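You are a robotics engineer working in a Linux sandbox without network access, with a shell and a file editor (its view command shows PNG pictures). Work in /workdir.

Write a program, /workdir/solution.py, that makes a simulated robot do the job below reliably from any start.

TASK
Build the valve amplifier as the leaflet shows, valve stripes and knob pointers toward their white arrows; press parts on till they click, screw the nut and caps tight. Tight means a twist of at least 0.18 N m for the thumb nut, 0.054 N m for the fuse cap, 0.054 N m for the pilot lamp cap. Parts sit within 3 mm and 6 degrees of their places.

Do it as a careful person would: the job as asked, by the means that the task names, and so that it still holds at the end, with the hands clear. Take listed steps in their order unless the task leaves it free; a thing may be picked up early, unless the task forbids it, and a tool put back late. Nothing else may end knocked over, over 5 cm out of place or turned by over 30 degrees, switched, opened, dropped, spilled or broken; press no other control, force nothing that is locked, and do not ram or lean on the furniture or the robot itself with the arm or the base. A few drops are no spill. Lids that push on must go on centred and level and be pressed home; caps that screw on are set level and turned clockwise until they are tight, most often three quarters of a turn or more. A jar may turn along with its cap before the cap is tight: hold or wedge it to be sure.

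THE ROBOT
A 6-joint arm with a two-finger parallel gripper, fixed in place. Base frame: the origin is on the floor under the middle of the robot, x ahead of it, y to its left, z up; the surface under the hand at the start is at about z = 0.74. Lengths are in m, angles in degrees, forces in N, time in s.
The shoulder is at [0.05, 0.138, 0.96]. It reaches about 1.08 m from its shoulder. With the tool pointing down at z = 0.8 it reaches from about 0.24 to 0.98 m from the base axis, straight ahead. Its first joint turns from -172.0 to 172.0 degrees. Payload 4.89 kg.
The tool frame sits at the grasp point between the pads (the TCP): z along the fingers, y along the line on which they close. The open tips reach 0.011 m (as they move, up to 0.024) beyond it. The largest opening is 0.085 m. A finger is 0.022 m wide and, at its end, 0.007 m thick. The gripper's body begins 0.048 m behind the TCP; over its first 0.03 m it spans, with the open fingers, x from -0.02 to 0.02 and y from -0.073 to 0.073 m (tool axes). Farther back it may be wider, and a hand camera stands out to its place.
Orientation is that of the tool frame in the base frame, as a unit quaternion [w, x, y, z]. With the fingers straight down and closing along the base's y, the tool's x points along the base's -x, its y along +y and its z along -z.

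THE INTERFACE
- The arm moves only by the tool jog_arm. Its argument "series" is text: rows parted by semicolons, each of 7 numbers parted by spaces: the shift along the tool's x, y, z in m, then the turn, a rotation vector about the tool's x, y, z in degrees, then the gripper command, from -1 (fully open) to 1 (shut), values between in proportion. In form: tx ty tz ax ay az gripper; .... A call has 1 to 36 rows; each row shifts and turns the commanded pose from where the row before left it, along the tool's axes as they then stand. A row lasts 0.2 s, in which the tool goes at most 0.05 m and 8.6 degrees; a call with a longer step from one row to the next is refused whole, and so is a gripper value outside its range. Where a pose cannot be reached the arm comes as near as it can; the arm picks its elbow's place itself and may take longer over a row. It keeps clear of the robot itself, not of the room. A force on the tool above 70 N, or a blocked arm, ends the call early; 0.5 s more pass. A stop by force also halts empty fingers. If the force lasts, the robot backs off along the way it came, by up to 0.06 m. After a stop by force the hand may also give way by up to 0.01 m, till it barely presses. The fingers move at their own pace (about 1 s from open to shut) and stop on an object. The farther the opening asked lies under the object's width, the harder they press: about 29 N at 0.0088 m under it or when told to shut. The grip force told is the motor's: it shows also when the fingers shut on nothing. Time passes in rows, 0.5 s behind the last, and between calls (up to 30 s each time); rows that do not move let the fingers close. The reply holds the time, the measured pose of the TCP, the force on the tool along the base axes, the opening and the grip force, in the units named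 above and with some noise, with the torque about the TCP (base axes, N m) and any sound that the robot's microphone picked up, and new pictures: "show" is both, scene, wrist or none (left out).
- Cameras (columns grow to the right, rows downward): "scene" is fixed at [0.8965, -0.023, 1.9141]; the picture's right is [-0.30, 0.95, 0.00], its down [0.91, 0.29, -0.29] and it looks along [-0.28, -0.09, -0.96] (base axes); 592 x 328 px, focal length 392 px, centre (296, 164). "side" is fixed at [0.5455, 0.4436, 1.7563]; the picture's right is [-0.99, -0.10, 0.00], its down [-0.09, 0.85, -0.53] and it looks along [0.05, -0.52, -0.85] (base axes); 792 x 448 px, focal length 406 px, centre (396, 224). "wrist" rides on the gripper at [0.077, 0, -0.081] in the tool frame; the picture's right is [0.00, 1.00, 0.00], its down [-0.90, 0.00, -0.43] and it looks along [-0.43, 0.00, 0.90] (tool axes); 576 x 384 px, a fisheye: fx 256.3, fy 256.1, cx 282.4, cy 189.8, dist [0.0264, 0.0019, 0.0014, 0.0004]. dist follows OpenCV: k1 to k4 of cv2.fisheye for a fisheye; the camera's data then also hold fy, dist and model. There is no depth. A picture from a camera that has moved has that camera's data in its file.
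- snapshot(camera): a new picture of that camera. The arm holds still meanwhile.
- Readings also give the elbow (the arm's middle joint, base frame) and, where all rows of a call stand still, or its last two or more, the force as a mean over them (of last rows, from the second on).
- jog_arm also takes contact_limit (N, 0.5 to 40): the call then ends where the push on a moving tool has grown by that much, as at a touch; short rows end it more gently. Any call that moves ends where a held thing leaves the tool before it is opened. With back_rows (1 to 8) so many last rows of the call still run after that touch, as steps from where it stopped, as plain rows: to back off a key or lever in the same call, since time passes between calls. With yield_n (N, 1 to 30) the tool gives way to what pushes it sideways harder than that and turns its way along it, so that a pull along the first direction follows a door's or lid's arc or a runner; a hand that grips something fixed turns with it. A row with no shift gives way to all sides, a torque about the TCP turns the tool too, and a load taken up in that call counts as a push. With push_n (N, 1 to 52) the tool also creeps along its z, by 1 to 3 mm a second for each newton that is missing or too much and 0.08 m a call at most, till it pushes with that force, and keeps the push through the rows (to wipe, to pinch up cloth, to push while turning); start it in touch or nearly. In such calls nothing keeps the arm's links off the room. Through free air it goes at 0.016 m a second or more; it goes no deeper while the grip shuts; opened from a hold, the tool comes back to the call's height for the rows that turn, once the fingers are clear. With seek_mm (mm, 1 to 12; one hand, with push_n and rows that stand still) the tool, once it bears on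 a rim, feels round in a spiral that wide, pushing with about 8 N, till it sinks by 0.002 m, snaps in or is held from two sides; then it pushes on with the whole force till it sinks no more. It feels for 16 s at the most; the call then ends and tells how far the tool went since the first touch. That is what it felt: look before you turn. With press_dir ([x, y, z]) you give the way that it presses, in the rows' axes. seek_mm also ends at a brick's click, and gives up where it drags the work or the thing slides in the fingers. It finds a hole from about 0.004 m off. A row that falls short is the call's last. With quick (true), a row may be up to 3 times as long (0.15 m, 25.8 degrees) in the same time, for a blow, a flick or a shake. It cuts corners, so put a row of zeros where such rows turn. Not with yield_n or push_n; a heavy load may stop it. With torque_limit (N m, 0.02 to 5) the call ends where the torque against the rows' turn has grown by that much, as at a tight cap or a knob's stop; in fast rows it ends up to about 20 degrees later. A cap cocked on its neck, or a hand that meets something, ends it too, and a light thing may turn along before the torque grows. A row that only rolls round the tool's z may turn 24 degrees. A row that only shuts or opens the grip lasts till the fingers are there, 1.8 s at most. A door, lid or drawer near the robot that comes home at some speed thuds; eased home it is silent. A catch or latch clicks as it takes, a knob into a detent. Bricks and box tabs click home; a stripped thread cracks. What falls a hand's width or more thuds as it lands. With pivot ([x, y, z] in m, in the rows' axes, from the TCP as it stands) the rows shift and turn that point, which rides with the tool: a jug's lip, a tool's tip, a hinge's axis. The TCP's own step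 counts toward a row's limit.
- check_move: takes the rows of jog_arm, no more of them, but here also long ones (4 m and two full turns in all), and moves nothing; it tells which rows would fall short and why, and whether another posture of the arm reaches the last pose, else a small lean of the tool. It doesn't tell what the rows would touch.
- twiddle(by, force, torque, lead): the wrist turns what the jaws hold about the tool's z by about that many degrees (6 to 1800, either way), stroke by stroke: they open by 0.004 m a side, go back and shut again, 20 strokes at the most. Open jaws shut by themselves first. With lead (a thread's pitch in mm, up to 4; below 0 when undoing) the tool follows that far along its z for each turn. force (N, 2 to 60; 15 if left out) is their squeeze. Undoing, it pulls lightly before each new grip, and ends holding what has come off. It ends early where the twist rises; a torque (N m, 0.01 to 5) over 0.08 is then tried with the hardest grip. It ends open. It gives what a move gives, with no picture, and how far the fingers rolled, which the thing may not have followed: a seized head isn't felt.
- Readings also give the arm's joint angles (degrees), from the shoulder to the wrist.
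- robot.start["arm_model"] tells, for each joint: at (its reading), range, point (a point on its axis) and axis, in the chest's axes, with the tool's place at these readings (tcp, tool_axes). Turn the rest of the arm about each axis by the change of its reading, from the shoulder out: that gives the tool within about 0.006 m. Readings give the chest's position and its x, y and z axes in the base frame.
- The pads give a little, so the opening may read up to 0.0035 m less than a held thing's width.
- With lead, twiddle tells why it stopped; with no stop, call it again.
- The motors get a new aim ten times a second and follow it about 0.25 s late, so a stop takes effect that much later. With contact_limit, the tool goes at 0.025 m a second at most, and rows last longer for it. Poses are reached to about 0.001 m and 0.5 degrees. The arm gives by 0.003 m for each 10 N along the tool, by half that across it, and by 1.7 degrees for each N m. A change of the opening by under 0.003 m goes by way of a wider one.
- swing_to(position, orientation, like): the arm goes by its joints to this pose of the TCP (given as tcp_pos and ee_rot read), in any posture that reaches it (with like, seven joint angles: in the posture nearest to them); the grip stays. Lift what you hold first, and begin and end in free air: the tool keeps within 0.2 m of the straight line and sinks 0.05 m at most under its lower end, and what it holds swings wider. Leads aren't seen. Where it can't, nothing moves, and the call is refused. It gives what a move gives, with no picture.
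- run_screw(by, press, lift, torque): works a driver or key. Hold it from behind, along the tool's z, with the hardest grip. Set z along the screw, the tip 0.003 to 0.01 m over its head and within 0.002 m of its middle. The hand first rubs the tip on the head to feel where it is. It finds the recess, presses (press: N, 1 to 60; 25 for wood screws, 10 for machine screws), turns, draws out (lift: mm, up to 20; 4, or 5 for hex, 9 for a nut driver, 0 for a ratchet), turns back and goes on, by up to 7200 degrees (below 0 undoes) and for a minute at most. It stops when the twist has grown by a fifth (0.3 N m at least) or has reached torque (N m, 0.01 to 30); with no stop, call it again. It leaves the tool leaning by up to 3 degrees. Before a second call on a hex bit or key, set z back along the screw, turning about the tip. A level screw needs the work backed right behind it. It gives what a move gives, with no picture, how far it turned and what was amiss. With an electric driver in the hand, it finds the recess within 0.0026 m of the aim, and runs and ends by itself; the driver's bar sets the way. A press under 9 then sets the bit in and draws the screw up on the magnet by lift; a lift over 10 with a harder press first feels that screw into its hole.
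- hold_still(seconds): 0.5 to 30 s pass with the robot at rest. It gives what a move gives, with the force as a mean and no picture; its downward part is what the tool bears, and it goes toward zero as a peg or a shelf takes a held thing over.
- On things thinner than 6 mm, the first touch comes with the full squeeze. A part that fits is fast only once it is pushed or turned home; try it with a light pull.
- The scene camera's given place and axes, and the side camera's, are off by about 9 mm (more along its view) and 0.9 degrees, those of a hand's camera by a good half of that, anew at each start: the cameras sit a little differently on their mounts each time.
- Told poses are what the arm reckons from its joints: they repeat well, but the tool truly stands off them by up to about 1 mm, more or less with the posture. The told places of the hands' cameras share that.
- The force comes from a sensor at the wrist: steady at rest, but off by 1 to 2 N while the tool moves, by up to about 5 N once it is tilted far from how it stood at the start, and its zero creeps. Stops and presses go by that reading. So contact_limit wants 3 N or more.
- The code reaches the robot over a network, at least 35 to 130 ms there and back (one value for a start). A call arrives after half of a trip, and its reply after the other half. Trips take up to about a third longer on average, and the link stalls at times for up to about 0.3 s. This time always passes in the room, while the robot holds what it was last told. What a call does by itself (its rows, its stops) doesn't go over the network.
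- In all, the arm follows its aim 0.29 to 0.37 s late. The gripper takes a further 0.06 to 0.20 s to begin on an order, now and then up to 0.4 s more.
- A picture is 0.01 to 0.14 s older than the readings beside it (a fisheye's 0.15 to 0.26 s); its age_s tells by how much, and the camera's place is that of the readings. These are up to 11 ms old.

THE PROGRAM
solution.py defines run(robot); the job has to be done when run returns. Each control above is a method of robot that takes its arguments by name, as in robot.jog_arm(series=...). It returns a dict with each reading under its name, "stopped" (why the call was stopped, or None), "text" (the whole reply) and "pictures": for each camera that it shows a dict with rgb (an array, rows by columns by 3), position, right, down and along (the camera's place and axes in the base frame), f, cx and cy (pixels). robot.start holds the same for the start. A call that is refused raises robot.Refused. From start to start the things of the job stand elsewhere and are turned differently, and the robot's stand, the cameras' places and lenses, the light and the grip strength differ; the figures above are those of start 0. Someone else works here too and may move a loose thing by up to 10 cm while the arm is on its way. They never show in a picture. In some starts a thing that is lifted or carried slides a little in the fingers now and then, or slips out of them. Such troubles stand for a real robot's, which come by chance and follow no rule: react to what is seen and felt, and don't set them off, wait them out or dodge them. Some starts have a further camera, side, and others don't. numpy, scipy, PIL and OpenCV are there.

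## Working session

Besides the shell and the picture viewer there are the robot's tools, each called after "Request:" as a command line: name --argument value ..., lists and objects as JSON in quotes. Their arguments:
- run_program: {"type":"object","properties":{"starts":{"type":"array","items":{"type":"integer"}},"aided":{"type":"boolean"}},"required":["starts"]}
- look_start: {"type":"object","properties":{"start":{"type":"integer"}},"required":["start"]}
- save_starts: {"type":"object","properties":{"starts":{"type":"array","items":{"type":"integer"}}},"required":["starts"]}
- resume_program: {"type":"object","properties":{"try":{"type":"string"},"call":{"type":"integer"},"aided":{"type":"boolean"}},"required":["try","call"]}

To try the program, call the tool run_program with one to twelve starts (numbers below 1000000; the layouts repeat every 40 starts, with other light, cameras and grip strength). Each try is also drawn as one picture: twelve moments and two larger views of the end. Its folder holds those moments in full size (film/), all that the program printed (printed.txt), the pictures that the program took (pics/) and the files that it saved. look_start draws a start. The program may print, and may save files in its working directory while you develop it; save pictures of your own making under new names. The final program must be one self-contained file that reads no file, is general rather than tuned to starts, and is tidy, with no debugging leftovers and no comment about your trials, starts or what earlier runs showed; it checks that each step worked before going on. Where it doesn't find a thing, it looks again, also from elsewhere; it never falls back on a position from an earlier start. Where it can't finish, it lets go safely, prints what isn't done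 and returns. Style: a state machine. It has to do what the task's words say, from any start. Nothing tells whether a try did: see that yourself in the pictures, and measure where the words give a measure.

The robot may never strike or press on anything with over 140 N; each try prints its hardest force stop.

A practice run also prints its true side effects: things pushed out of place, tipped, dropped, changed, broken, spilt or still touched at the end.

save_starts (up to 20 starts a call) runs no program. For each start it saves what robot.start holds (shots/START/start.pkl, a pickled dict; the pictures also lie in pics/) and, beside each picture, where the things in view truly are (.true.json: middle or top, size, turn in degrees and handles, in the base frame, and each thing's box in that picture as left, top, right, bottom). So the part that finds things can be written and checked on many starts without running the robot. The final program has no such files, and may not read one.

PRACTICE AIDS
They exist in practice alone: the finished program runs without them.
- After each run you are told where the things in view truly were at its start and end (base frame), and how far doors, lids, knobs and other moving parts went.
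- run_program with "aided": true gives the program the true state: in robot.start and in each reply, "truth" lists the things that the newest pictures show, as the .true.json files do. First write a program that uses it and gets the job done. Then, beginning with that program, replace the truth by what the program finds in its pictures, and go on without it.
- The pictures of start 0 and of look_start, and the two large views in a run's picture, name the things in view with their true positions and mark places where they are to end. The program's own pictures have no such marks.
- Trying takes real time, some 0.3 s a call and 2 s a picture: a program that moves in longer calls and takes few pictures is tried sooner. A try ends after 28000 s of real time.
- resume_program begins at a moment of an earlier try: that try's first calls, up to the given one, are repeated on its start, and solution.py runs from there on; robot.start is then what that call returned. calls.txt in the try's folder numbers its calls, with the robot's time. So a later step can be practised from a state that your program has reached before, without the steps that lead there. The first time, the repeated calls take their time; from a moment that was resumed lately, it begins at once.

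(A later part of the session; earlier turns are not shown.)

```bash
cd /workdir; cat src/a_base.py src/b_things.py src/c_view.py
```

```text
"""Builds the valve amplifier: a state machine over the steps of the leaflet.

Every part is found in the pictures of the hand camera, gripped from above, measured
again in the fingers, and fitted under force control. Lengths are in metres and angles
in degrees, except where a table says millimetres.
"""
import copy
import itertools
from collections import Counter
from dataclasses import dataclass, field, replace
from functools import cached_property, lru_cache

import cv2
import numpy as np
from scipy import ndimage
from scipy.optimize import least_squares
from scipy.spatial.transform import Rotation

MM = 0.001
UP = np.array([0.0, 0.0, 1.0])
TABLE = 0.74


# ---------------------------------------------------------------- geometry

def wrap(angle):
    return (angle + 180.0) % 360.0 - 180.0


def heading(vector):
    return float(np.degrees(np.arctan2(vector[1], vector[0])))


def along(angle):
    """Level unit vector (or vectors) with this heading."""
    a = np.radians(angle)
    return np.stack([np.cos(a), np.sin(a), np.zeros_like(a)], -1)


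def unit(vectors):
    return vectors / np.maximum(np.linalg.norm(vectors, axis=-1, keepdims=True), 1e-12)


def spacing(a, b):
    """Level distance between points."""
    return np.linalg.norm(np.asarray(a)[..., :2] - np.asarray(b)[..., :2], axis=-1)


def turn_z(angle):
    return np.array([along(angle), along(angle + 90.0), UP]).T


def turn_y(angle):
    c, s = np.cos(np.radians(angle)), np.sin(np.radians(angle))
    return np.array([[c, 0, s], [0, 1, 0], [-s, 0, c]])


def ramp(value, zero, one):
    return np.clip((value - zero) / (one - zero), 0, 1)


def grid(*ranges):
    """All combinations of the values given, one to a row."""
    return np.stack(np.meshgrid(*ranges, indexing="ij"), -1).reshape(-1, len(ranges))


def steps(half, step):
    """Values from -half to half."""
    return np.arange(-round(half / step), round(half / step) + 1) * step


@dataclass(frozen=True)
class Pose:
    """A place, a turn about the vertical, and then a lean about the turned y axis."""
    at: np.ndarray
    yaw: float = 0.0
    lean: float = 0.0

    @property
    def axes(self):
        return turn_z(self.yaw) @ turn_y(self.lean)

    @property
    def tool_axes(self):
        """The axes of a tool in this pose: it points down, its camera toward -x."""
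        return self.axes * [-1, 1, -1]

    def to_world(self, points):
        return self.at + np.asarray(points) @ self.axes.T

    def to_local(self, points):
        return (np.asarray(points) - self.at) @ self.axes

    def shifted(self, shift):
        return replace(self, at=self.at + shift)

    def raised(self, height):
        return self.shifted(UP * height)

    def at_height(self, z):
        return self.raised(z - self.at[2])


class Trouble(Exception):
    """A step did not go as it should."""


# ---------------------------------------------------------------- the kit (millimetres)

@dataclass(frozen=True)
class Kind:
    """A sort of part. Its shape is a stack of convex pieces, each a list of (radius, height)."""
    name: str
    colour: str
    band: tuple           # a radius, and the heights between which it has that colour
    outline: tuple        # the pieces that show clearly from above
    width: float          # between the pads
    tips: float           # height of the finger tips above the foot, when gripped
    mark: str = ""        # what shows its direction: a pointer or a stripe
    underside: tuple = ()  # the pieces that show once it has fallen over
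    tilts: tuple = ()     # the leans at which it may then lie
    bulge: tuple = ()     # (radius, top) of what the outline leaves out

    @cached_property
    def hull(self):
        """Radii and tops, in metres, of upright cylinders that together hold the part."""
        return np.array([np.vstack(self.outline).max(0), *self.bulge]) * MM

    @property
    def radius(self):
        return self.hull[:, 0].max()

    @property
    def height(self):
        return self.hull[:, 1].max()

    def resting(self, point, yaw, lean):
        """The pose of a part that rests on a floor, its middle over this point of it."""
        radii, heights = np.vstack([*self.outline, *self.underside, (0, 0)]).T * MM
        axis = Pose(point, yaw, lean).axes[:, 2]
        lift = np.max(radii * np.hypot(*axis[:2]) - heights * axis[2])
        return Pose(point - self.height / 2 * axis * [1, 1, 0] + UP * lift, yaw, lean)


def rings(height, *radii):
    return tuple(((radius, height),) for radius in radii)


def drum(radius, foot, top, *circles):
    """A cylinder, with its top face and the circles on that."""
    return ((radius, foot), (radius, top)), *rings(top, radius, *circles)


def dome(radius, foot, top):
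    return tuple((radius * np.cos(a), foot + (top - foot) * np.sin(a)) for a in np.radians([0, 20, 40, 60, 80]))


def knob(colour):
    return Kind(f"{colour} knob", colour, (9.4, 0.5, 19.5), (((13.5, 0.5), (13.5, 3)), *drum(10.7, 3, 19.5)), 21.5, 6,
                "pointer", rings(0.5, 13.5, 3), (95, 180))


def valve(name, colour, base, crown, width, tips, tilt, bulge=()):
    pins, plate = ((9.5, 2), (9.5, base[0])), ((8, base[1]), (8, crown[1]))
    return Kind(f"{name} valve", colour, (14.5, *base), (*drum(16, *base), dome(*crown)), width, tips,
                "stripe", (pins, *rings(base[0], 16), plate), (tilt,), bulge)


TRANSFORMER = Kind("transformer", "copper", (20, 2, 29), (((29, 2), (28.5, 28)), *rings(29, 3.1)), 58, 8)
WASHER = Kind("washer", "steel", (15, 2, 2), rings(2, 21, 2.8), 41.5, -4.5)
NUT = Kind("thumb nut", "brass", (8.2, 3.3, 14), drum(11.7, 3.3, 14, 2.7), 25, 3,
           underside=(((7, 0), (7, 3.3)), *rings(0, 7, 2.7)), tilts=(90, 180), bulge=((12.5, 14),))
BULB = Kind("bulb", "brass", (3, 0, 13), (((5.2, 14), *dome(5.2, 24.5, 28.5)),), 10.5, 19,
            underside=(((4, 0), (4, 14)),), tilts=(87,))
FUSE = Kind("fuse", "steel", (2, 0, 32), drum(3, 10, 32), 6.4, 24, underside=(((3, 0), (3, 32)),), tilts=(90,))
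LAMP_CAP = Kind("lamp cap", "red", (9, 10, 28), (*rings(10, 13), ((12, 10), *dome(12, 16, 28))), 26, 3,
                underside=(((13, 0), (13, 10)), *rings(0, 13, 10)), tilts=(95, 115, 135, 155, 180))
FUSE_CAP = Kind("fuse cap", "black", (7.4, 0.4, 20.5), drum(10.5, 0.4, 20.5), 21, 6,
                underside=rings(0.4, 10.5, 7.5), tilts=(90, 180))
RED_KNOB, CREAM_KNOB, BLACK_KNOB = map(knob, ("red", "cream", "black"))
CAPACITOR = Kind("capacitor", "blue", (10.5, 0.7, 50), (((15, 0.7), (15, 49)), *rings(50, 11.7)), 30, 30,
                 underside=rings(0.7, 15), tilts=(90, 180))
RECTIFIER = valve("rectifier", "black", (13.5, 34), (14.1, 98, 108.5), 41, 65, 85, ((20.5, 90),))
POWER_VALVE = valve("power", "brown", (14, 34.5), (14.5, 82, 93.5), 29.5, 61, 92)
SMALL_VALVE = valve("small", "red", (14.6, 30.5), (14, 61, 71.5), 28, 43, 93)
SHIELD = Kind("shield", "steel", (12, 0, 65), rings(65, 17.5, 7.8), 39.5, 40,
              underside=(((20, 0), (20, 63.5)), *rings(0, 20, 17)), tilts=(90, 180), bulge=((20, 65),))

LOOSE = (TRANSFORMER, NUT, LAMP_CAP, FUSE_CAP, RED_KNOB, CREAM_KNOB, BLACK_KNOB, CAPACITOR, SHIELD)
TWINS = ((LAMP_CAP, RED_KNOB), (FUSE_CAP, BLACK_KNOB))   # a cap and a knob that look alike
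MARK_CONTRAST = 0.22

CHASSIS_HALF, CHASSIS_TOP = np.array([160, 100]) * MM, TABLE + 56 * MM
SOCKETS = [(-35, 66), (40, 66), (115, 66), (56, -2), (124, -2)]
SHAFTS = [(-55, -68), (5, -68), (65, -68), (125, -68)]
CUPS = [(-68, -4), (-8, -2)]
BOLT, LAMP_HOLDER, FUSE_HOLDER = (-115, 58), (-125, -70), (-130, -14)
ARROWS = np.array([(x, y - 25, 0) for x, y in SOCKETS] + [(x, y + 20, 0) for x, y in SHAFTS]) * MM

RACK_HALF, RACK_TOP = np.array([122, 60]) * MM, TABLE + 22 * MM
RACK_SLOTS = [(RECTIFIER, (-96, -34, -14.6)), (WASHER, (-32, -34, 10)), (FUSE, (32, -34, -10)),
              (SMALL_VALVE, (96, -34, -14.6)), (POWER_VALVE, (-96, 34, -14.6)), (POWER_VALVE, (-32, 34, -14.6)),
              (BULB, (32, 34, -10)), (SMALL_VALVE, (96, 34, -14.6))]

LEAFLET_HALF, LEAFLET_DEPTH, LEAFLET_HEIGHT = 209 * MM, 150 * MM, 261 * MM


@dataclass(frozen=True)
class Step:
    """A step of the leaflet. Heights are those of the part's foot above the chassis's plate."""
    kind: Kind
    spot: tuple
    entry: float          # where the part first meets its fitting
    seat: float           # where it is home, or where its thread begins
    fastening: str = ""   # a click, a screw, or none
    facing: float = 0.0   # heading of its mark on the chassis
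    pitch: float = 0.0
    travel: float = 0.0   # how far it screws down
    torque: float = 0.0   # what counts as tight, in N m


STEPS = [
    Step(TRANSFORMER, BOLT, 50, 1),
    Step(WASHER, BOLT, 50, 31),
    Step(NUT, BOLT, 50, 38, "screw", pitch=0.8, travel=5, torque=0.18),
    Step(BULB, LAMP_HOLDER, 13, 2, "click"),
    Step(FUSE, FUSE_HOLDER, 24, 2),
    Step(LAMP_CAP, LAMP_HOLDER, 30, 10, "screw", pitch=1.5, travel=3, torque=0.054),
    Step(FUSE_CAP, FUSE_HOLDER, 34, 19, "screw", pitch=1.5, travel=3, torque=0.054),
    *(Step(kind, spot, 16, 4, "click", 90) for kind, spot in zip((RED_KNOB, CREAM_KNOB, CREAM_KNOB, BLACK_KNOB), SHAFTS)),
    *(Step(CAPACITOR, spot, 12, 0, "click") for spot in CUPS),
    *(Step(kind, spot, 4, -10.6, "click", -90)
      for kind, spot in zip((RECTIFIER, POWER_VALVE, POWER_VALVE, SMALL_VALVE, SMALL_VALVE), SOCKETS)),
    *(Step(SHIELD, spot, 62, 0.5, "click") for spot in SOCKETS[3:]),
]


# ---------------------------------------------------------------- pictures

def sample(image, pixels, smooth=cv2.INTER_LINEAR):
    """The image's values at any array of pixel places; zero outside."""
    flat = pixels.reshape(-1, 2).astype(np.float32)
    padded = np.resize(flat, (-(-len(flat) // 1024), 1024, 2))
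    values = cv2.remap(image, padded, None, smooth)
    return values.reshape(padded.shape[0] * 1024, -1)[:len(flat)].reshape(pixels.shape[:-1] + image.shape[2:])


def blur(image, sigma):
    return cv2.GaussianBlur(image.astype(np.float32), (0, 0), sigma)


@dataclass
class Camera:
    """What is learnt about the hand camera: the error of its mount, and the mat's tint in it."""
    mount: np.ndarray = field(default_factory=lambda: np.zeros(6))
    mat: np.ndarray = None
    doubt: int = 14


class View:
    """A picture of the hand camera, taken with the tool at `tool`."""

    def __init__(self, picture, camera, tool, opening):
        self.camera, self.tool, self.opening = camera, tool, opening
        self.rgb = picture["rgb"]
        self.focal = np.array([picture["f"], picture.get("fy", picture["f"])])
        self.centre = np.array([picture["cx"], picture["cy"]])
        self.dist = picture["dist"]
        self.told_at = np.array(picture["position"])
        self.told_axes = Rotation.from_matrix(np.array([picture[k] for k in ("right", "down", "along")]).T).as_matrix()

    @property
    def at(self):
        return self.told_at + self.told_axes @ self.camera.mount[:3]

    def project(self, points):
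        axes = self.told_axes @ Rotation.from_rotvec(self.camera.mount[3:]).as_matrix()
        local = (points - self.at) @ axes
        radial = np.maximum(np.hypot(local[..., 0], local[..., 1]), 1e-9)
        angle = np.arctan2(radial, local[..., 2])
        a2, k = angle * angle, [float(value) for value in self.dist]
        bent = angle * (1 + a2 * (k[0] + a2 * (k[1] + a2 * (k[2] + a2 * k[3]))))
        return self.centre + self.focal * local[..., :2] * (bent / radial)[..., None]

    def scale(self, point):
        """Pixels to the metre at this point."""
        return self.focal[0] / np.linalg.norm(point - self.at)

    @cached_property
    def clear(self):
        """One where neither the hand nor the rim of the lens is in the way."""
        rows, columns = np.indices(self.rgb.shape[:2])
        mask = (np.hypot(columns - self.centre[0], rows - self.centre[1]) < 0.47 * self.rgb.shape[1]).astype(np.uint8)
        for low, high in finger_boxes(self.opening) + [PALM_BOX]:
            corners = self.project(self.tool.to_world(grid(*np.c_[low, high])))
            hull = cv2.convexHull(corners.astype(np.int32))
            cv2.fillConvexPoly(mask, hull, 0)
            cv2.polylines(mask, [hull], True, 0, 2 * self.camera.doubt)
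        return mask.astype(np.float32)

    def shows(self, points):
        return sample(self.clear, self.project(points)) > 0.99

    @cached_property
    def tints(self):
        """Logarithms of red over green, of blue over green, and of green."""
        red, green, blue = np.moveaxis(np.log(blur(self.rgb, 0.7) + 8), 2, 0)
        return np.dstack([red - green, blue - green, green])

    @cached_property
    def colours(self):
        """For each colour of the scene, how well each pixel fits it."""
        u, v = np.moveaxis(self.tints[..., :2] - self.camera.mat, 2, 0)
        mat = ramp(np.hypot(u, v), 0.045, 0.02)
        light = self.tints[..., 2]
        weight = mat * self.clear + 1e-3
        light = light - blur(light * weight, 12) / blur(weight, 12)
        neutral = ramp(np.hypot(u - 0.02, v - 0.05), 0.11, 0.07)
        white = neutral * ramp(self.tints[..., 2] - np.average(self.tints[..., 2], weights=weight), 0.1, 0.35)
        colours = {
            "mat": mat,
            "teal": ramp(np.hypot(u + 0.17, v - 0.14), 0.11, 0.06),
            "wood": ramp(np.hypot(2 * (u - 0.31), v + 0.53), 0.3, 0.18),
            "blue": ramp(v, 0.2, 0.4),
            "red": ramp(u, 0.15, 0.35) * ramp(v / np.maximum(u, 0.1), -0.45, -0.25),
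            "copper": ramp(u, 0.38, 0.48) * ramp(v, -0.15, -0.3),
            "brown": ramp(u, 0.15, 0.3) * ramp(np.abs(v / np.maximum(u, 0.1) + 0.66), 0.4, 0.2),
            "brass": ramp(v, -0.2, -0.35) * ramp(u / np.maximum(-v, 0.1), 0.65, 0.45),
            "cream": ramp(np.hypot(u - 0.07, v + 0.13), 0.11, 0.06),
            "black": neutral * ramp(light, -0.25, -0.55),
            "steel": neutral * ramp(0.5 * u + v + 0.06 * np.abs(light), 0.015, 0.045),
            "hollow": neutral * ramp(blur(light, 5) - light, 0.03, 0.25),
            "print": ramp(blur(white * np.abs(light - blur(light, 2)), 5), 0.005, 0.02) * (1 - mat),
        }
        return {name: image.astype(np.float32) for name, image in colours.items()}

    @cached_property
    def edges(self):
        """The structure tensor, scaled so that faint edges count nearly as much as strong ones."""
        image = blur(self.rgb, 0.7)
        gx, gy = (cv2.Sobel(image, cv2.CV_32F, *order, scale=1 / 8) for order in ((1, 0), (0, 1)))
        tensor = np.dstack([(gx * gx).sum(2), (gx * gy).sum(2), (gy * gy).sum(2)])
        strongest = blur(cv2.dilate(tensor[..., 0] + tensor[..., 2], np.ones((5, 5))), 1.0)
        return tensor / (strongest + 60)[..., None]

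    def edge_strength(self, points, normals):
        """From 0 to 1: how much of an edge with these normals lies at the points."""
        xx, xy, yy = np.moveaxis(sample(self.edges, self.project(points), cv2.INTER_CUBIC), -1, 0)
        nx, ny = normals.T
        across = xx * nx * nx + 2 * xy * nx * ny + yy * ny * ny
        return np.sqrt(np.maximum(3 * across - 2 * (xx + yy), 0))


def mat_tint(view):
    """The commonest tint on the table in front of the robot."""
    polar = grid(np.arange(0.4, 0.85, 0.01), np.arange(-45.0, 25.0))
    points = along(polar[:, 1]) * polar[:, :1] + TABLE * UP
    tints = sample(view.tints, view.project(points[view.shows(points)]))[:, :2]
    counts = (np.linalg.norm(tints[::10, None] - tints, axis=2) < 0.02).sum(1)
    return np.median(tints[np.linalg.norm(tints - tints[::10][counts.argmax()], axis=1) < 0.04], axis=0)
```

```bash
cd /workdir; cat src/p_job.py
```

```text
# ---------------------------------------------------------------- the job

class Job:
    """The state machine. Each state is a method that gives the state to follow."""

    def __init__(self, robot):
        self.arm, self.camera, self.world = Arm(robot), Camera(), World()
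        self.todo, self.faults = list(STEPS), []
        self.views, self.doubtful, self.bare = [], [], None
        self.part = self.grasp = None
        self.held = None    # the held part's pose from the tool
        self.width = 0.0    # what the fingers measured when they shut on it
        self.spin = 0.0     # the heading of its mark from the tool
        self.turned = 0.0   # how far it has been screwed on
        self.fallen = set()  # the kinds of which one may have fallen over
        self.tries = Counter()

    def run(self):
        state = self.survey
        while state:
            try:
                state = state()
            except Trouble as trouble:
                print(f"{state.__name__}: {trouble}")
                state = self.recover

    @property
    def step(self):
        return self.todo[0]

    def attempt(self, what, limit):
        """Counts a try at something in this step, and tells whether it is still allowed."""
        self.tries[what] += 1
        return self.tries[what] <= limit

    # ------------------------------------------------------------ moving and looking

    def look(self):
        return View(self.arm.picture(), self.camera, self.arm.pose, self.arm.width)

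    def route_to(self, goal):
        width, load = self.arm.opening, np.zeros((0, 3))
        if self.held:
            kind = self.part.kind
            width = self.width
            load = self.held.to_world(np.vstack([circle(kind.radius, UP * z, 10) for z in np.linspace(0, kind.height, 3)]))
        return plan_route(self.world, self.arm.pose, unwound(goal), width, load)

    def travel(self, goal):
        corners = self.route_to(goal)
        if corners is None:
            raise Trouble("there is no free way")
        poses = []
        for start, end in zip(corners, corners[1:]):
            if np.linalg.norm(end.at - start.at) > 0.002 or abs(end.yaw - start.yaw) + abs(end.lean - start.lean) > 1:
                poses += between(start, end, 0.03 if self.held else 0.045) + [end]
        if not self.arm.follow(poses or corners[-1:]):
            raise Trouble(f"the arm did not get there ({self.arm.reply['stopped']})")

    def rise(self, height, **options):
        if not self.arm.move(self.arm.pose.raised(height), step=0.012, **options):
            raise Trouble(f"the hand did not come up ({self.arm.reply['stopped']})")

    def feel_down(self, depth, step=0.002):
        """Lowers the tool until it meets something. Tells whether it went all the way."""
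        return self.arm.move(self.arm.pose.raised(-depth), step=step, contact_limit=6)

    def let_go(self):
        self.held = None
        self.arm.grip(self.width + RELEASE)

    # ------------------------------------------------------------ getting to know the table

    def survey(self):
        """Looks over the table from high up; each pose is checked against the walls seen so far."""
        self.arm.opening = FULL_OPENING
        self.arm.move(self.arm.pose.at_height(1.15))
        self.world, self.views = World(), []
        for azimuth, lean in ((-8, 0), (-40, 0), (-40, -30), (-8, -30), (24, -30), (24, 0)):
            pose = Pose(along(azimuth) * (0.6 if lean else 0.5) + UP * 1.15, azimuth, lean)
            if self.views and self.world.room(pose, FULL_OPENING) < 0.01:
                continue
            self.arm.move(unwound(pose))
            self.views.append(self.look())
            if len(self.views) <= 2:
                self.camera.mat = mat_tint(self.views[0])
                self.world.table, self.world.table_half = find_table(self.views)
        self.read_furniture()
        return self.calibrate

    def read_furniture(self):
        world, plan = self.world, Plan(self.views)
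        world.table, world.table_half = find_table(self.views)
        on_table = world.inside_table(plan.points) > 0.04
        world.chassis = world.chassis or find_chassis(plan)
        world.rack, world.leaflet = find_rack(plan, on_table), find_leaflet(plan, on_table)
        if not (world.chassis and world.rack and world.leaflet):
            raise Trouble("the chassis, the rack or the leaflet does not show")
        mat, seen = plan.layer("mat", TABLE)
        self.bare = plan.points[(blur(mat * seen, 5) > 0.93) & on_table][::5] + UP * TABLE

    def calibrate(self):
        """Learns how the camera sits on the hand, from views of the chassis on all sides."""
        chassis = self.world.chassis
        views = [view for view in self.views if spacing(view.at, chassis.at) < 0.35]
        base = base_angle(chassis.at)
        for height, turns in ((0.98, (135, 45, -45, -135)), (0.885, (-135, -45, 45, 135))):
            for yaw in base + np.array(turns):
                poses = (Pose(chassis.at + along(yaw) * shift, yaw).at_height(height) for shift in (0.03, 0.0, -0.04))
                pose = next((pose for pose in poses if self.world.room(pose, FULL_OPENING) > 0.02), None)
                if pose and self.route_to(pose):
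                    self.travel(pose)
                    views.append(self.look())
        self.world.chassis, miss = calibrate(views, self.camera, chassis)
        if miss > 0.4:
            raise Trouble("the views of the chassis do not agree")
        self.camera.doubt = 3
        return self.take_stock

    def take_stock(self):
        self.read_furniture()
        world = self.world
        world.parts = [Part(kind, world.in_rack(slot), "rack", 1.0) for kind, slot in RACK_SLOTS]
        self.doubtful = refresh(self.views, world, (0.62, -0.25), (0.55, 0.7))
        self.views = []
        return self.choose

    # ------------------------------------------------------------ fetching a part

    def choose(self):
        """Picks the part for the next step, the likeliest and nearest of its kind."""
        if not self.todo:
            return self.finish
        self.world.sort_twins()
        parts = [part for part in self.world.parts if part.kind is self.step.kind and part.place in ("loose", "rack")]
        if not parts or self.part and self.part.place == "lost" and self.tries["search"] < 6:
            return self.search
        if self.part not in parts:
            self.part = max(parts, key=lambda part: (min(part.score, 0.5), -np.hypot(*part.pose.at[:2])))
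        return self.approach

    def search(self):
        """Looks for a missing part: where something like it showed, where it last was, then all over the table."""
        if not self.attempt("search", 40):
            return self.finish
        kind, count, world = self.step.kind, self.tries["search"] - 1, self.world
        hints = [part.pose.at for part in self.doubtful if part.kind.colour == kind.colour and part.score > 0.24]
        last = self.part.pose if self.part and self.part.kind.colour == kind.colour else world.chassis
        points = search_points(world, [last.at] if kind in self.fallen else hints[:4], last.at_height(TABLE).at)
        if count >= len(points):
            self.fallen.add(kind)
        point = points[count % len(points)]
        pose = vantage(world, point, (0.0, 70.0, -70.0)[count % 3])
        if pose is None:
            return self.search
        self.arm.opening = FULL_OPENING
        self.travel(pose)
        if kind not in self.fallen:
            refresh([self.look()], world, point[:2], (0.25, 0.25))
        elif found := find_lost(self.look(), world, self.step, point):
            self.part = found
            world.parts.append(found)
        return self.choose

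    def approach(self):
        """Goes over the part and looks at it and at what stands round it."""
        if not self.attempt("approach", 24):
            return self.finish
        part, arm = self.part, self.arm
        grasp = plan_grasp(self.world, part, self.step, arm.pose)
        if grasp is None:
            self.world.forget(part)
            raise Trouble(f"there is no room to grip the {part.kind.name}")
        arm.opening = max(grasp.opening, 0.04)
        self.travel(above(grasp.pose, part))
        if not (self.inspect_racked if part.place == "rack" else self.inspect_loose)(self.look()):
            return self.choose
        self.grasp = plan_grasp(self.world, part, self.step, arm.pose)
        if self.grasp is None or not close(above(self.grasp.pose, part), arm.pose, 0.012, 30):
            return self.approach
        return self.pick

    def inspect_loose(self, view):
        """Measures the chosen part from close by. Tells whether it is there and is the right one."""
        part, world = self.part, self.world
        if part.kind in self.fallen or part.kind not in LOOSE:
            seen = find_near(view, world, part)
        else:
            refresh([view], world, part.pose.at[:2], (0.16, 0.16))
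            for cap, knob in TWINS:
                if part.kind in (cap, knob):
                    pose = examine([view], world, knob, part.pose, x=0.008, y=0.008).pose
                    part.contrast = read_mark(view, knob, pose)[1]
            world.sort_twins()
            seen = examine([view], world, part.kind, Pose(part.pose.at), x=0.008, y=0.008)
            seen = seen if seen.score > 0.33 else None
        if seen is None or part not in world.parts:
            world.forget(part)
            return False
        facing, part.pose, part.score = part.pose.yaw, seen.pose, seen.score
        if part.kind.mark and not part.pose.lean:
            yaw, part.contrast = read_mark(view, part.kind, part.pose)
            part.pose = replace(part.pose, yaw=yaw if part.contrast > MARK_CONTRAST else facing + 110.0)
            if part.contrast < MARK_CONTRAST and part.kind is self.step.kind:
                self.fallen.add(part.kind)
                return False
        return part.kind is self.step.kind

    def inspect_racked(self, view):
        part, world = self.part, self.world
        rack, score = align([view], RACK_OUTLINE, world.rack, x=0.004, y=0.004, yaw=1.5)
        if score < 0.35:
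            self.find_again("rack")
            return False
        world.carry_along("rack", rack)
        pose, score = align([view], part_outline(part.kind), Pose(part.pose.at), x=0.002, y=0.002, pull=0.05)
        if score > 0.4:
            part.pose = replace(pose, yaw=part.pose.yaw)
        if part.kind.mark:
            yaw, contrast = read_mark(view, part.kind, pose)
            if contrast > MARK_CONTRAST:
                part.pose = replace(pose, yaw=yaw)
        return True

    def find_again(self, place):
        """Looks from higher up for the chassis or the rack, which is not where it was."""
        point = getattr(self.world, place).at
        for side in (0.0, 60.0, -60.0):
            pose = vantage(self.world, point, side)
            if pose is None:
                continue
            self.travel(pose.at_height(1.1))
            plan = Plan([self.look()], point[:2], (0.32, 0.32))
            found = find_chassis(plan) if place == "chassis" else find_rack(plan, self.world.inside_table(plan.points) > 0.04)
            if found:
                return self.world.carry_along(place, found)
        raise Trouble(f"the {place} does not show")

    def close_on(self, grasp):
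        """Lowers the fingers round the part and shuts them."""
        part, arm = self.part, self.arm
        arm.opening = grasp.opening
        arm.settle(above(grasp.pose, part))
        self.feel_down(arm.pose.at[2] - grasp.pose.at[2], step=0.005)
        if arm.pose.at[2] > grasp.pose.at[2] + 0.003:
            raise Trouble("the fingers met something on the way down")
        width = part.kind.width * MM
        arm.grip(width - SQUEEZE)
        least, most = (0.8 * width, 2 * part.kind.radius) if grasp.tilt else (width, width)
        if not least - 0.0025 < arm.width < most + 0.0025:
            if not self.attempt("miss", 1):
                self.lose()
            raise Trouble(f"the fingers did not close on the {part.kind.name}")
        tool = arm.pose
        self.held = Pose(tool.to_local(part.pose.at) * [1, 0, 1], 0.0, grasp.tilt - tool.lean)
        self.width, self.spin, part.place = arm.width, part.pose.yaw - tool.yaw, "hand"

    def gripping(self):
        return abs(self.arm.width - self.width) < 0.0025

    def lose(self):
        """Gives the part up as fallen, somewhere near the hand."""
        self.world.forget(self.part)
        self.fallen.add(self.part.kind)
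        self.held, self.part.pose, self.part.place = None, self.arm.pose, "lost"
        self.tries["search"] = 0

    def pick(self):
        self.close_on(self.grasp)
        self.rise(0.03, contact_limit=20)
        return self.aim if self.grasp.direct else self.set_down

    def resting_places(self):
        """Poses in which to leave the held part on a bare patch of the table, the best first."""
        world, yaw = self.world, self.arm.pose.yaw
        radius = np.hypot(*self.bare[:, :2].T)
        spots = self.bare[(radius > 0.42) & (radius < 0.78) & world.in_work_area(self.bare)]
        cost = spacing(spots, self.arm.pose.at) + 5 * ramp(world.gap(spots + UP * 0.005), 0.085, 0.03) \
            + ramp(world.wall_gap(spots), 0.2, 0.1) + ramp(world.inside_table(spots), 0.1, 0.05)
        return [self.part.kind.resting(spot, yaw + turn, self.grasp.righted)
                for spot in spots[np.argsort(cost)][:600:10] for turn in sorted(steps(180.0, 45.0), key=abs)]

    def set_down(self):
        """Leaves the part where it can be gripped afresh, and righted if it still lies."""
        part, world = self.part, self.world
        for place in self.resting_places():
            tool = off_floor(unwound(holding(self.held, place)), self.width, TABLE + 0.002)
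            after = Part(part.kind, Pose(place.at, place.yaw + 180.0 * (place.lean < 0), abs(place.lean)))
            if after.pose.lean <= STEEP:
                after.pose = Pose(place.at, place.yaw + self.spin).at_height(TABLE)
            if world.room(tool, self.width + RELEASE) > 0.01 and self.route_to(tool.raised(0.08)) \
                    and (not after.pose.lean or any(righting_grips(world, after, tool))):
                break
        else:
            raise Trouble("there is no free place for it")
        self.travel(tool.raised(0.08))
        self.arm.settle(tool.raised(0.04), contact_limit=6)
        self.feel_down(0.06, step=0.003)
        self.let_go()
        part.pose, part.place = after.pose, "loose"
        self.rise(0.05)
        return self.choose

    # ------------------------------------------------------------ fitting it

    @property
    def foot_height(self):
        """Of the held part, in millimetres above the plate."""
        return (self.arm.pose.to_world(self.held.at)[2] - self.world.chassis.at[2]) / MM

    def tool_for(self, height, yaw):
        """The tool's pose that has the held part over its place. A mark decides the yaw."""
        step = self.step
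        if step.kind.mark:
            yaw += wrap(self.world.chassis.yaw + step.facing - self.spin - yaw)
        return holding(self.held, Pose(seat_point(self.world, step, height), yaw))

    def measure_held(self, view, far):
        """Finds how the part sits in the fingers now; `far` if it may have slid a long way."""
        kind, tool = self.part.kind, view.tool
        if not self.gripping():
            raise Trouble(f"the {kind.name} is not in the fingers as it was")
        if kind in (BULB, FUSE):
            return
        outline = part_outline(kind)
        expected = Pose(tool.to_world(self.held.at), tool.yaw, tool.lean + self.held.lean)
        pose, score = align([view], outline, expected, x=0.002, y=0.001, pull=0.03)
        if far:
            slid, better = align([view], outline, replace(expected, at=pose.at), x=0.012, z=0.012, lean=10, pull=0.03)
            if better > score + 0.1:
                pose, score = slid, better
        yaw, contrast = read_mark(view, kind, pose) if kind.mark else (tool.yaw, 1.0)
        if score < 0.28 or contrast < MARK_CONTRAST:
            raise Trouble(f"the {kind.name} does not show well in the fingers")
        self.held, self.spin = Pose(tool.to_local(pose.at), 0.0, pose.lean - tool.lean), yaw - tool.yaw

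    def aim(self):
        """Holds the part just over its place, and measures both in one picture."""
        if not self.attempt("aim", 12):
            return self.finish
        step, world, arm = self.step, self.world, self.arm
        yaws = [arm.pose.yaw] if step.kind.mark else arm.pose.yaw + steps(180.0, 15.0)
        costs = [placing_cost(world, step, tool) + abs(unwound(tool).yaw - arm.pose.yaw) / 150
                 for tool in (self.tool_for(step.seat, yaw) for yaw in yaws)]
        if min(costs) == np.inf:
            return self.set_down
        self.travel(self.tool_for(max(step.entry + 14, 26), yaws[np.argmin(costs)]))
        view = self.look()
        self.measure_held(view, far=True)
        chassis = relocate(view, world.chassis, seat_point(world, step))
        if chassis is None:
            self.find_again("chassis")
            return self.aim
        world.carry_along("chassis", chassis)
        goal = self.tool_for(self.foot_height, arm.pose.yaw)
        return self.insert if close(goal, arm.pose, 0.005, 8) else self.aim

    def insert(self):
        """Lowers the part on to its seat, and feels round for the way in if it sticks."""
        step, arm = self.step, self.arm
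        arm.sounds.clear()
        arm.settle(self.tool_for(step.entry + 5, arm.pose.yaw), contact_limit=6)
        if step.kind.mark:
            self.feel_down((self.foot_height - step.seat - 6) * MM)
            self.true_up()
        for seek in (0, 3, 5, None):
            self.feel_down((self.foot_height - step.seat + 4) * MM)
            if not self.gripping():
                raise Trouble(f"the {step.kind.name} is not in the fingers as it was")
            if self.foot_height < step.seat + 2.5 - 1.5 * min(step.kind.tips, 0):
                return {"click": self.press, "screw": self.screw}.get(step.fastening, self.release)
            if seek:
                arm.send([[0] * 6] * 3, push_n=8, seek_mm=seek)
        return self.withdraw

    def true_up(self):
        """Turns the part, started on its fitting, till its mark points at the arrow."""
        for _ in range(3):
            self.measure_held(self.look(), far=False)
            error = wrap(self.world.chassis.yaw + self.step.facing - self.spin - self.arm.pose.yaw)
            if abs(error) > 0.7:
                self.arm.move(replace(self.arm.pose, yaw=self.arm.pose.yaw + error))
            if abs(error) < 2.5:
                return
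        raise Trouble("its mark does not come to the arrow")

    def press(self):
        """Pushes the part home, a little harder each time, till it clicks."""
        start = self.arm.pose
        for depth in (0.004, 0.008):
            pushed = start.raised(-depth)
            self.arm.follow([*between(start, pushed, 0.0015), pushed, pushed, *between(pushed, start, 0.003)])
            if any("snap" in sound for sound in self.arm.sounds):
                return self.release
        return self.withdraw

    def screw(self):
        """Turns the part till it is tight. If that comes far too soon it is cocked, and is undone."""
        step, arm = self.step, self.arm
        thread = 360.0 * step.travel / step.pitch
        for margin in (0.06,) * (1 + int(thread / 1000)) + (0.04, 0.025):
            arm.call("twiddle", by=1080, force=15, torque=step.torque + margin, lead=step.pitch)
            arm.opening = arm.width
            self.turned += abs(arm.reply.get("fingers rolled", 0.0))
            if "torque asked" in (arm.reply["stopped"] or ""):
                if self.turned > 0.5 * thread:
                    return self.release
                arm.call("twiddle", by=-self.turned - 180.0, force=15, lead=-step.pitch)
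                self.turned = 0.0
                break
        arm.grip(step.kind.width * MM - SQUEEZE)
        return self.withdraw

    def withdraw(self):
        """Lifts the part off for a new try. One that is on its seat and holds against a light pull is fast."""
        if not self.attempt("withdraw", 5):
            return self.finish
        step, height = self.step, self.foot_height
        if self.arm.move(self.arm.pose.raised((step.entry + 8 - height) * MM), step=0.002, contact_limit=8):
            return self.aim
        if not self.gripping():
            raise Trouble(f"the {step.kind.name} stayed behind")
        if step.fastening == "click" and self.foot_height < step.seat + 3:
            return self.release
        return self.screw if step.fastening == "screw" else self.withdraw

    def release(self):
        part, step = self.part, self.step
        self.let_go()
        part.pose = Pose(seat_point(self.world, step, step.seat - step.travel), self.world.chassis.yaw + step.facing)
        part.place = "chassis"
        self.rise(max(part.kind.height - part.kind.tips * MM + 0.012, 0.035))
        return self.check

    def check(self):
        """Looks whether the part sits where it should; if it doesn't seem to, the fingers have to tell."""
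        part, view = self.part, self.look()
        self.world.carry_along("chassis", relocate(view, self.world.chassis, part.pose.at) or self.world.chassis)
        pose, score = align([view], part_outline(part.kind), Pose(part.pose.at, view.tool.yaw), y=0.001, z=0.008, pull=0.03)
        if (score < 0.3 or pose.at[2] > part.pose.at[2] + 0.0025) and self.attempt("regrip", 2):
            return self.regrip
        if part.kind.mark and abs(error := wrap(read_mark(view, part.kind, pose)[0] - part.pose.yaw)) > 6:
            self.faults.append(f"the {part.kind.name} has clicked in {error:.0f} degrees off its arrow")
        self.todo.pop(0)
        self.tries.clear()
        self.part, self.turned = None, 0.0
        return self.choose

    def regrip(self):
        """Takes hold of the part in its place again, to fasten it or to fit it anew."""
        part = self.part
        self.grasp = Grasp(grip_pose(part.kind, part.pose.raised(-min(part.kind.tips * MM, 0)).at, self.arm.pose.yaw),
                           self.width + RELEASE)
        self.close_on(self.grasp)
        return self.screw if self.step.fastening == "screw" else self.withdraw

    # ------------------------------------------------------------ trouble, and the end

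    def recover(self):
        """Goes on with the part if the fingers still have it, and otherwise looks for it again."""
        arm, part = self.arm, self.part
        if not self.attempt("recover", 10):
            return self.finish
        if not self.world.parts:
            return self.survey
        if self.held and self.gripping():
            if spacing(arm.pose.at, seat_point(self.world, self.step)) < 0.015 and self.foot_height < self.step.entry + 5:
                return self.withdraw
            return self.aim if self.grasp.direct and self.tries["recover"] % 2 else self.set_down
        if part and part.place in ("hand", "chassis"):
            self.lose()
        arm.grip(max(arm.opening, arm.width + 0.008))
        arm.move(lifted(arm.pose, 0.9), step=0.012)
        return self.choose

    def finish(self):
        """Leaves a part that is still in the fingers at rest, takes the hand clear, and tells what isn't done."""
        if self.held:
            try:
                self.set_down()
            except Trouble:
                self.feel_down(self.arm.pose.at[2] - TABLE, step=0.004)
                self.let_go()
        self.arm.move(lifted(self.arm.pose, 1.05), step=0.02)
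        for fault in self.faults + [f"the {step.kind.name} is not fitted" for step in self.todo]:
            print(f"not done: {fault}")


def run(robot):
    Job(robot).run()
```

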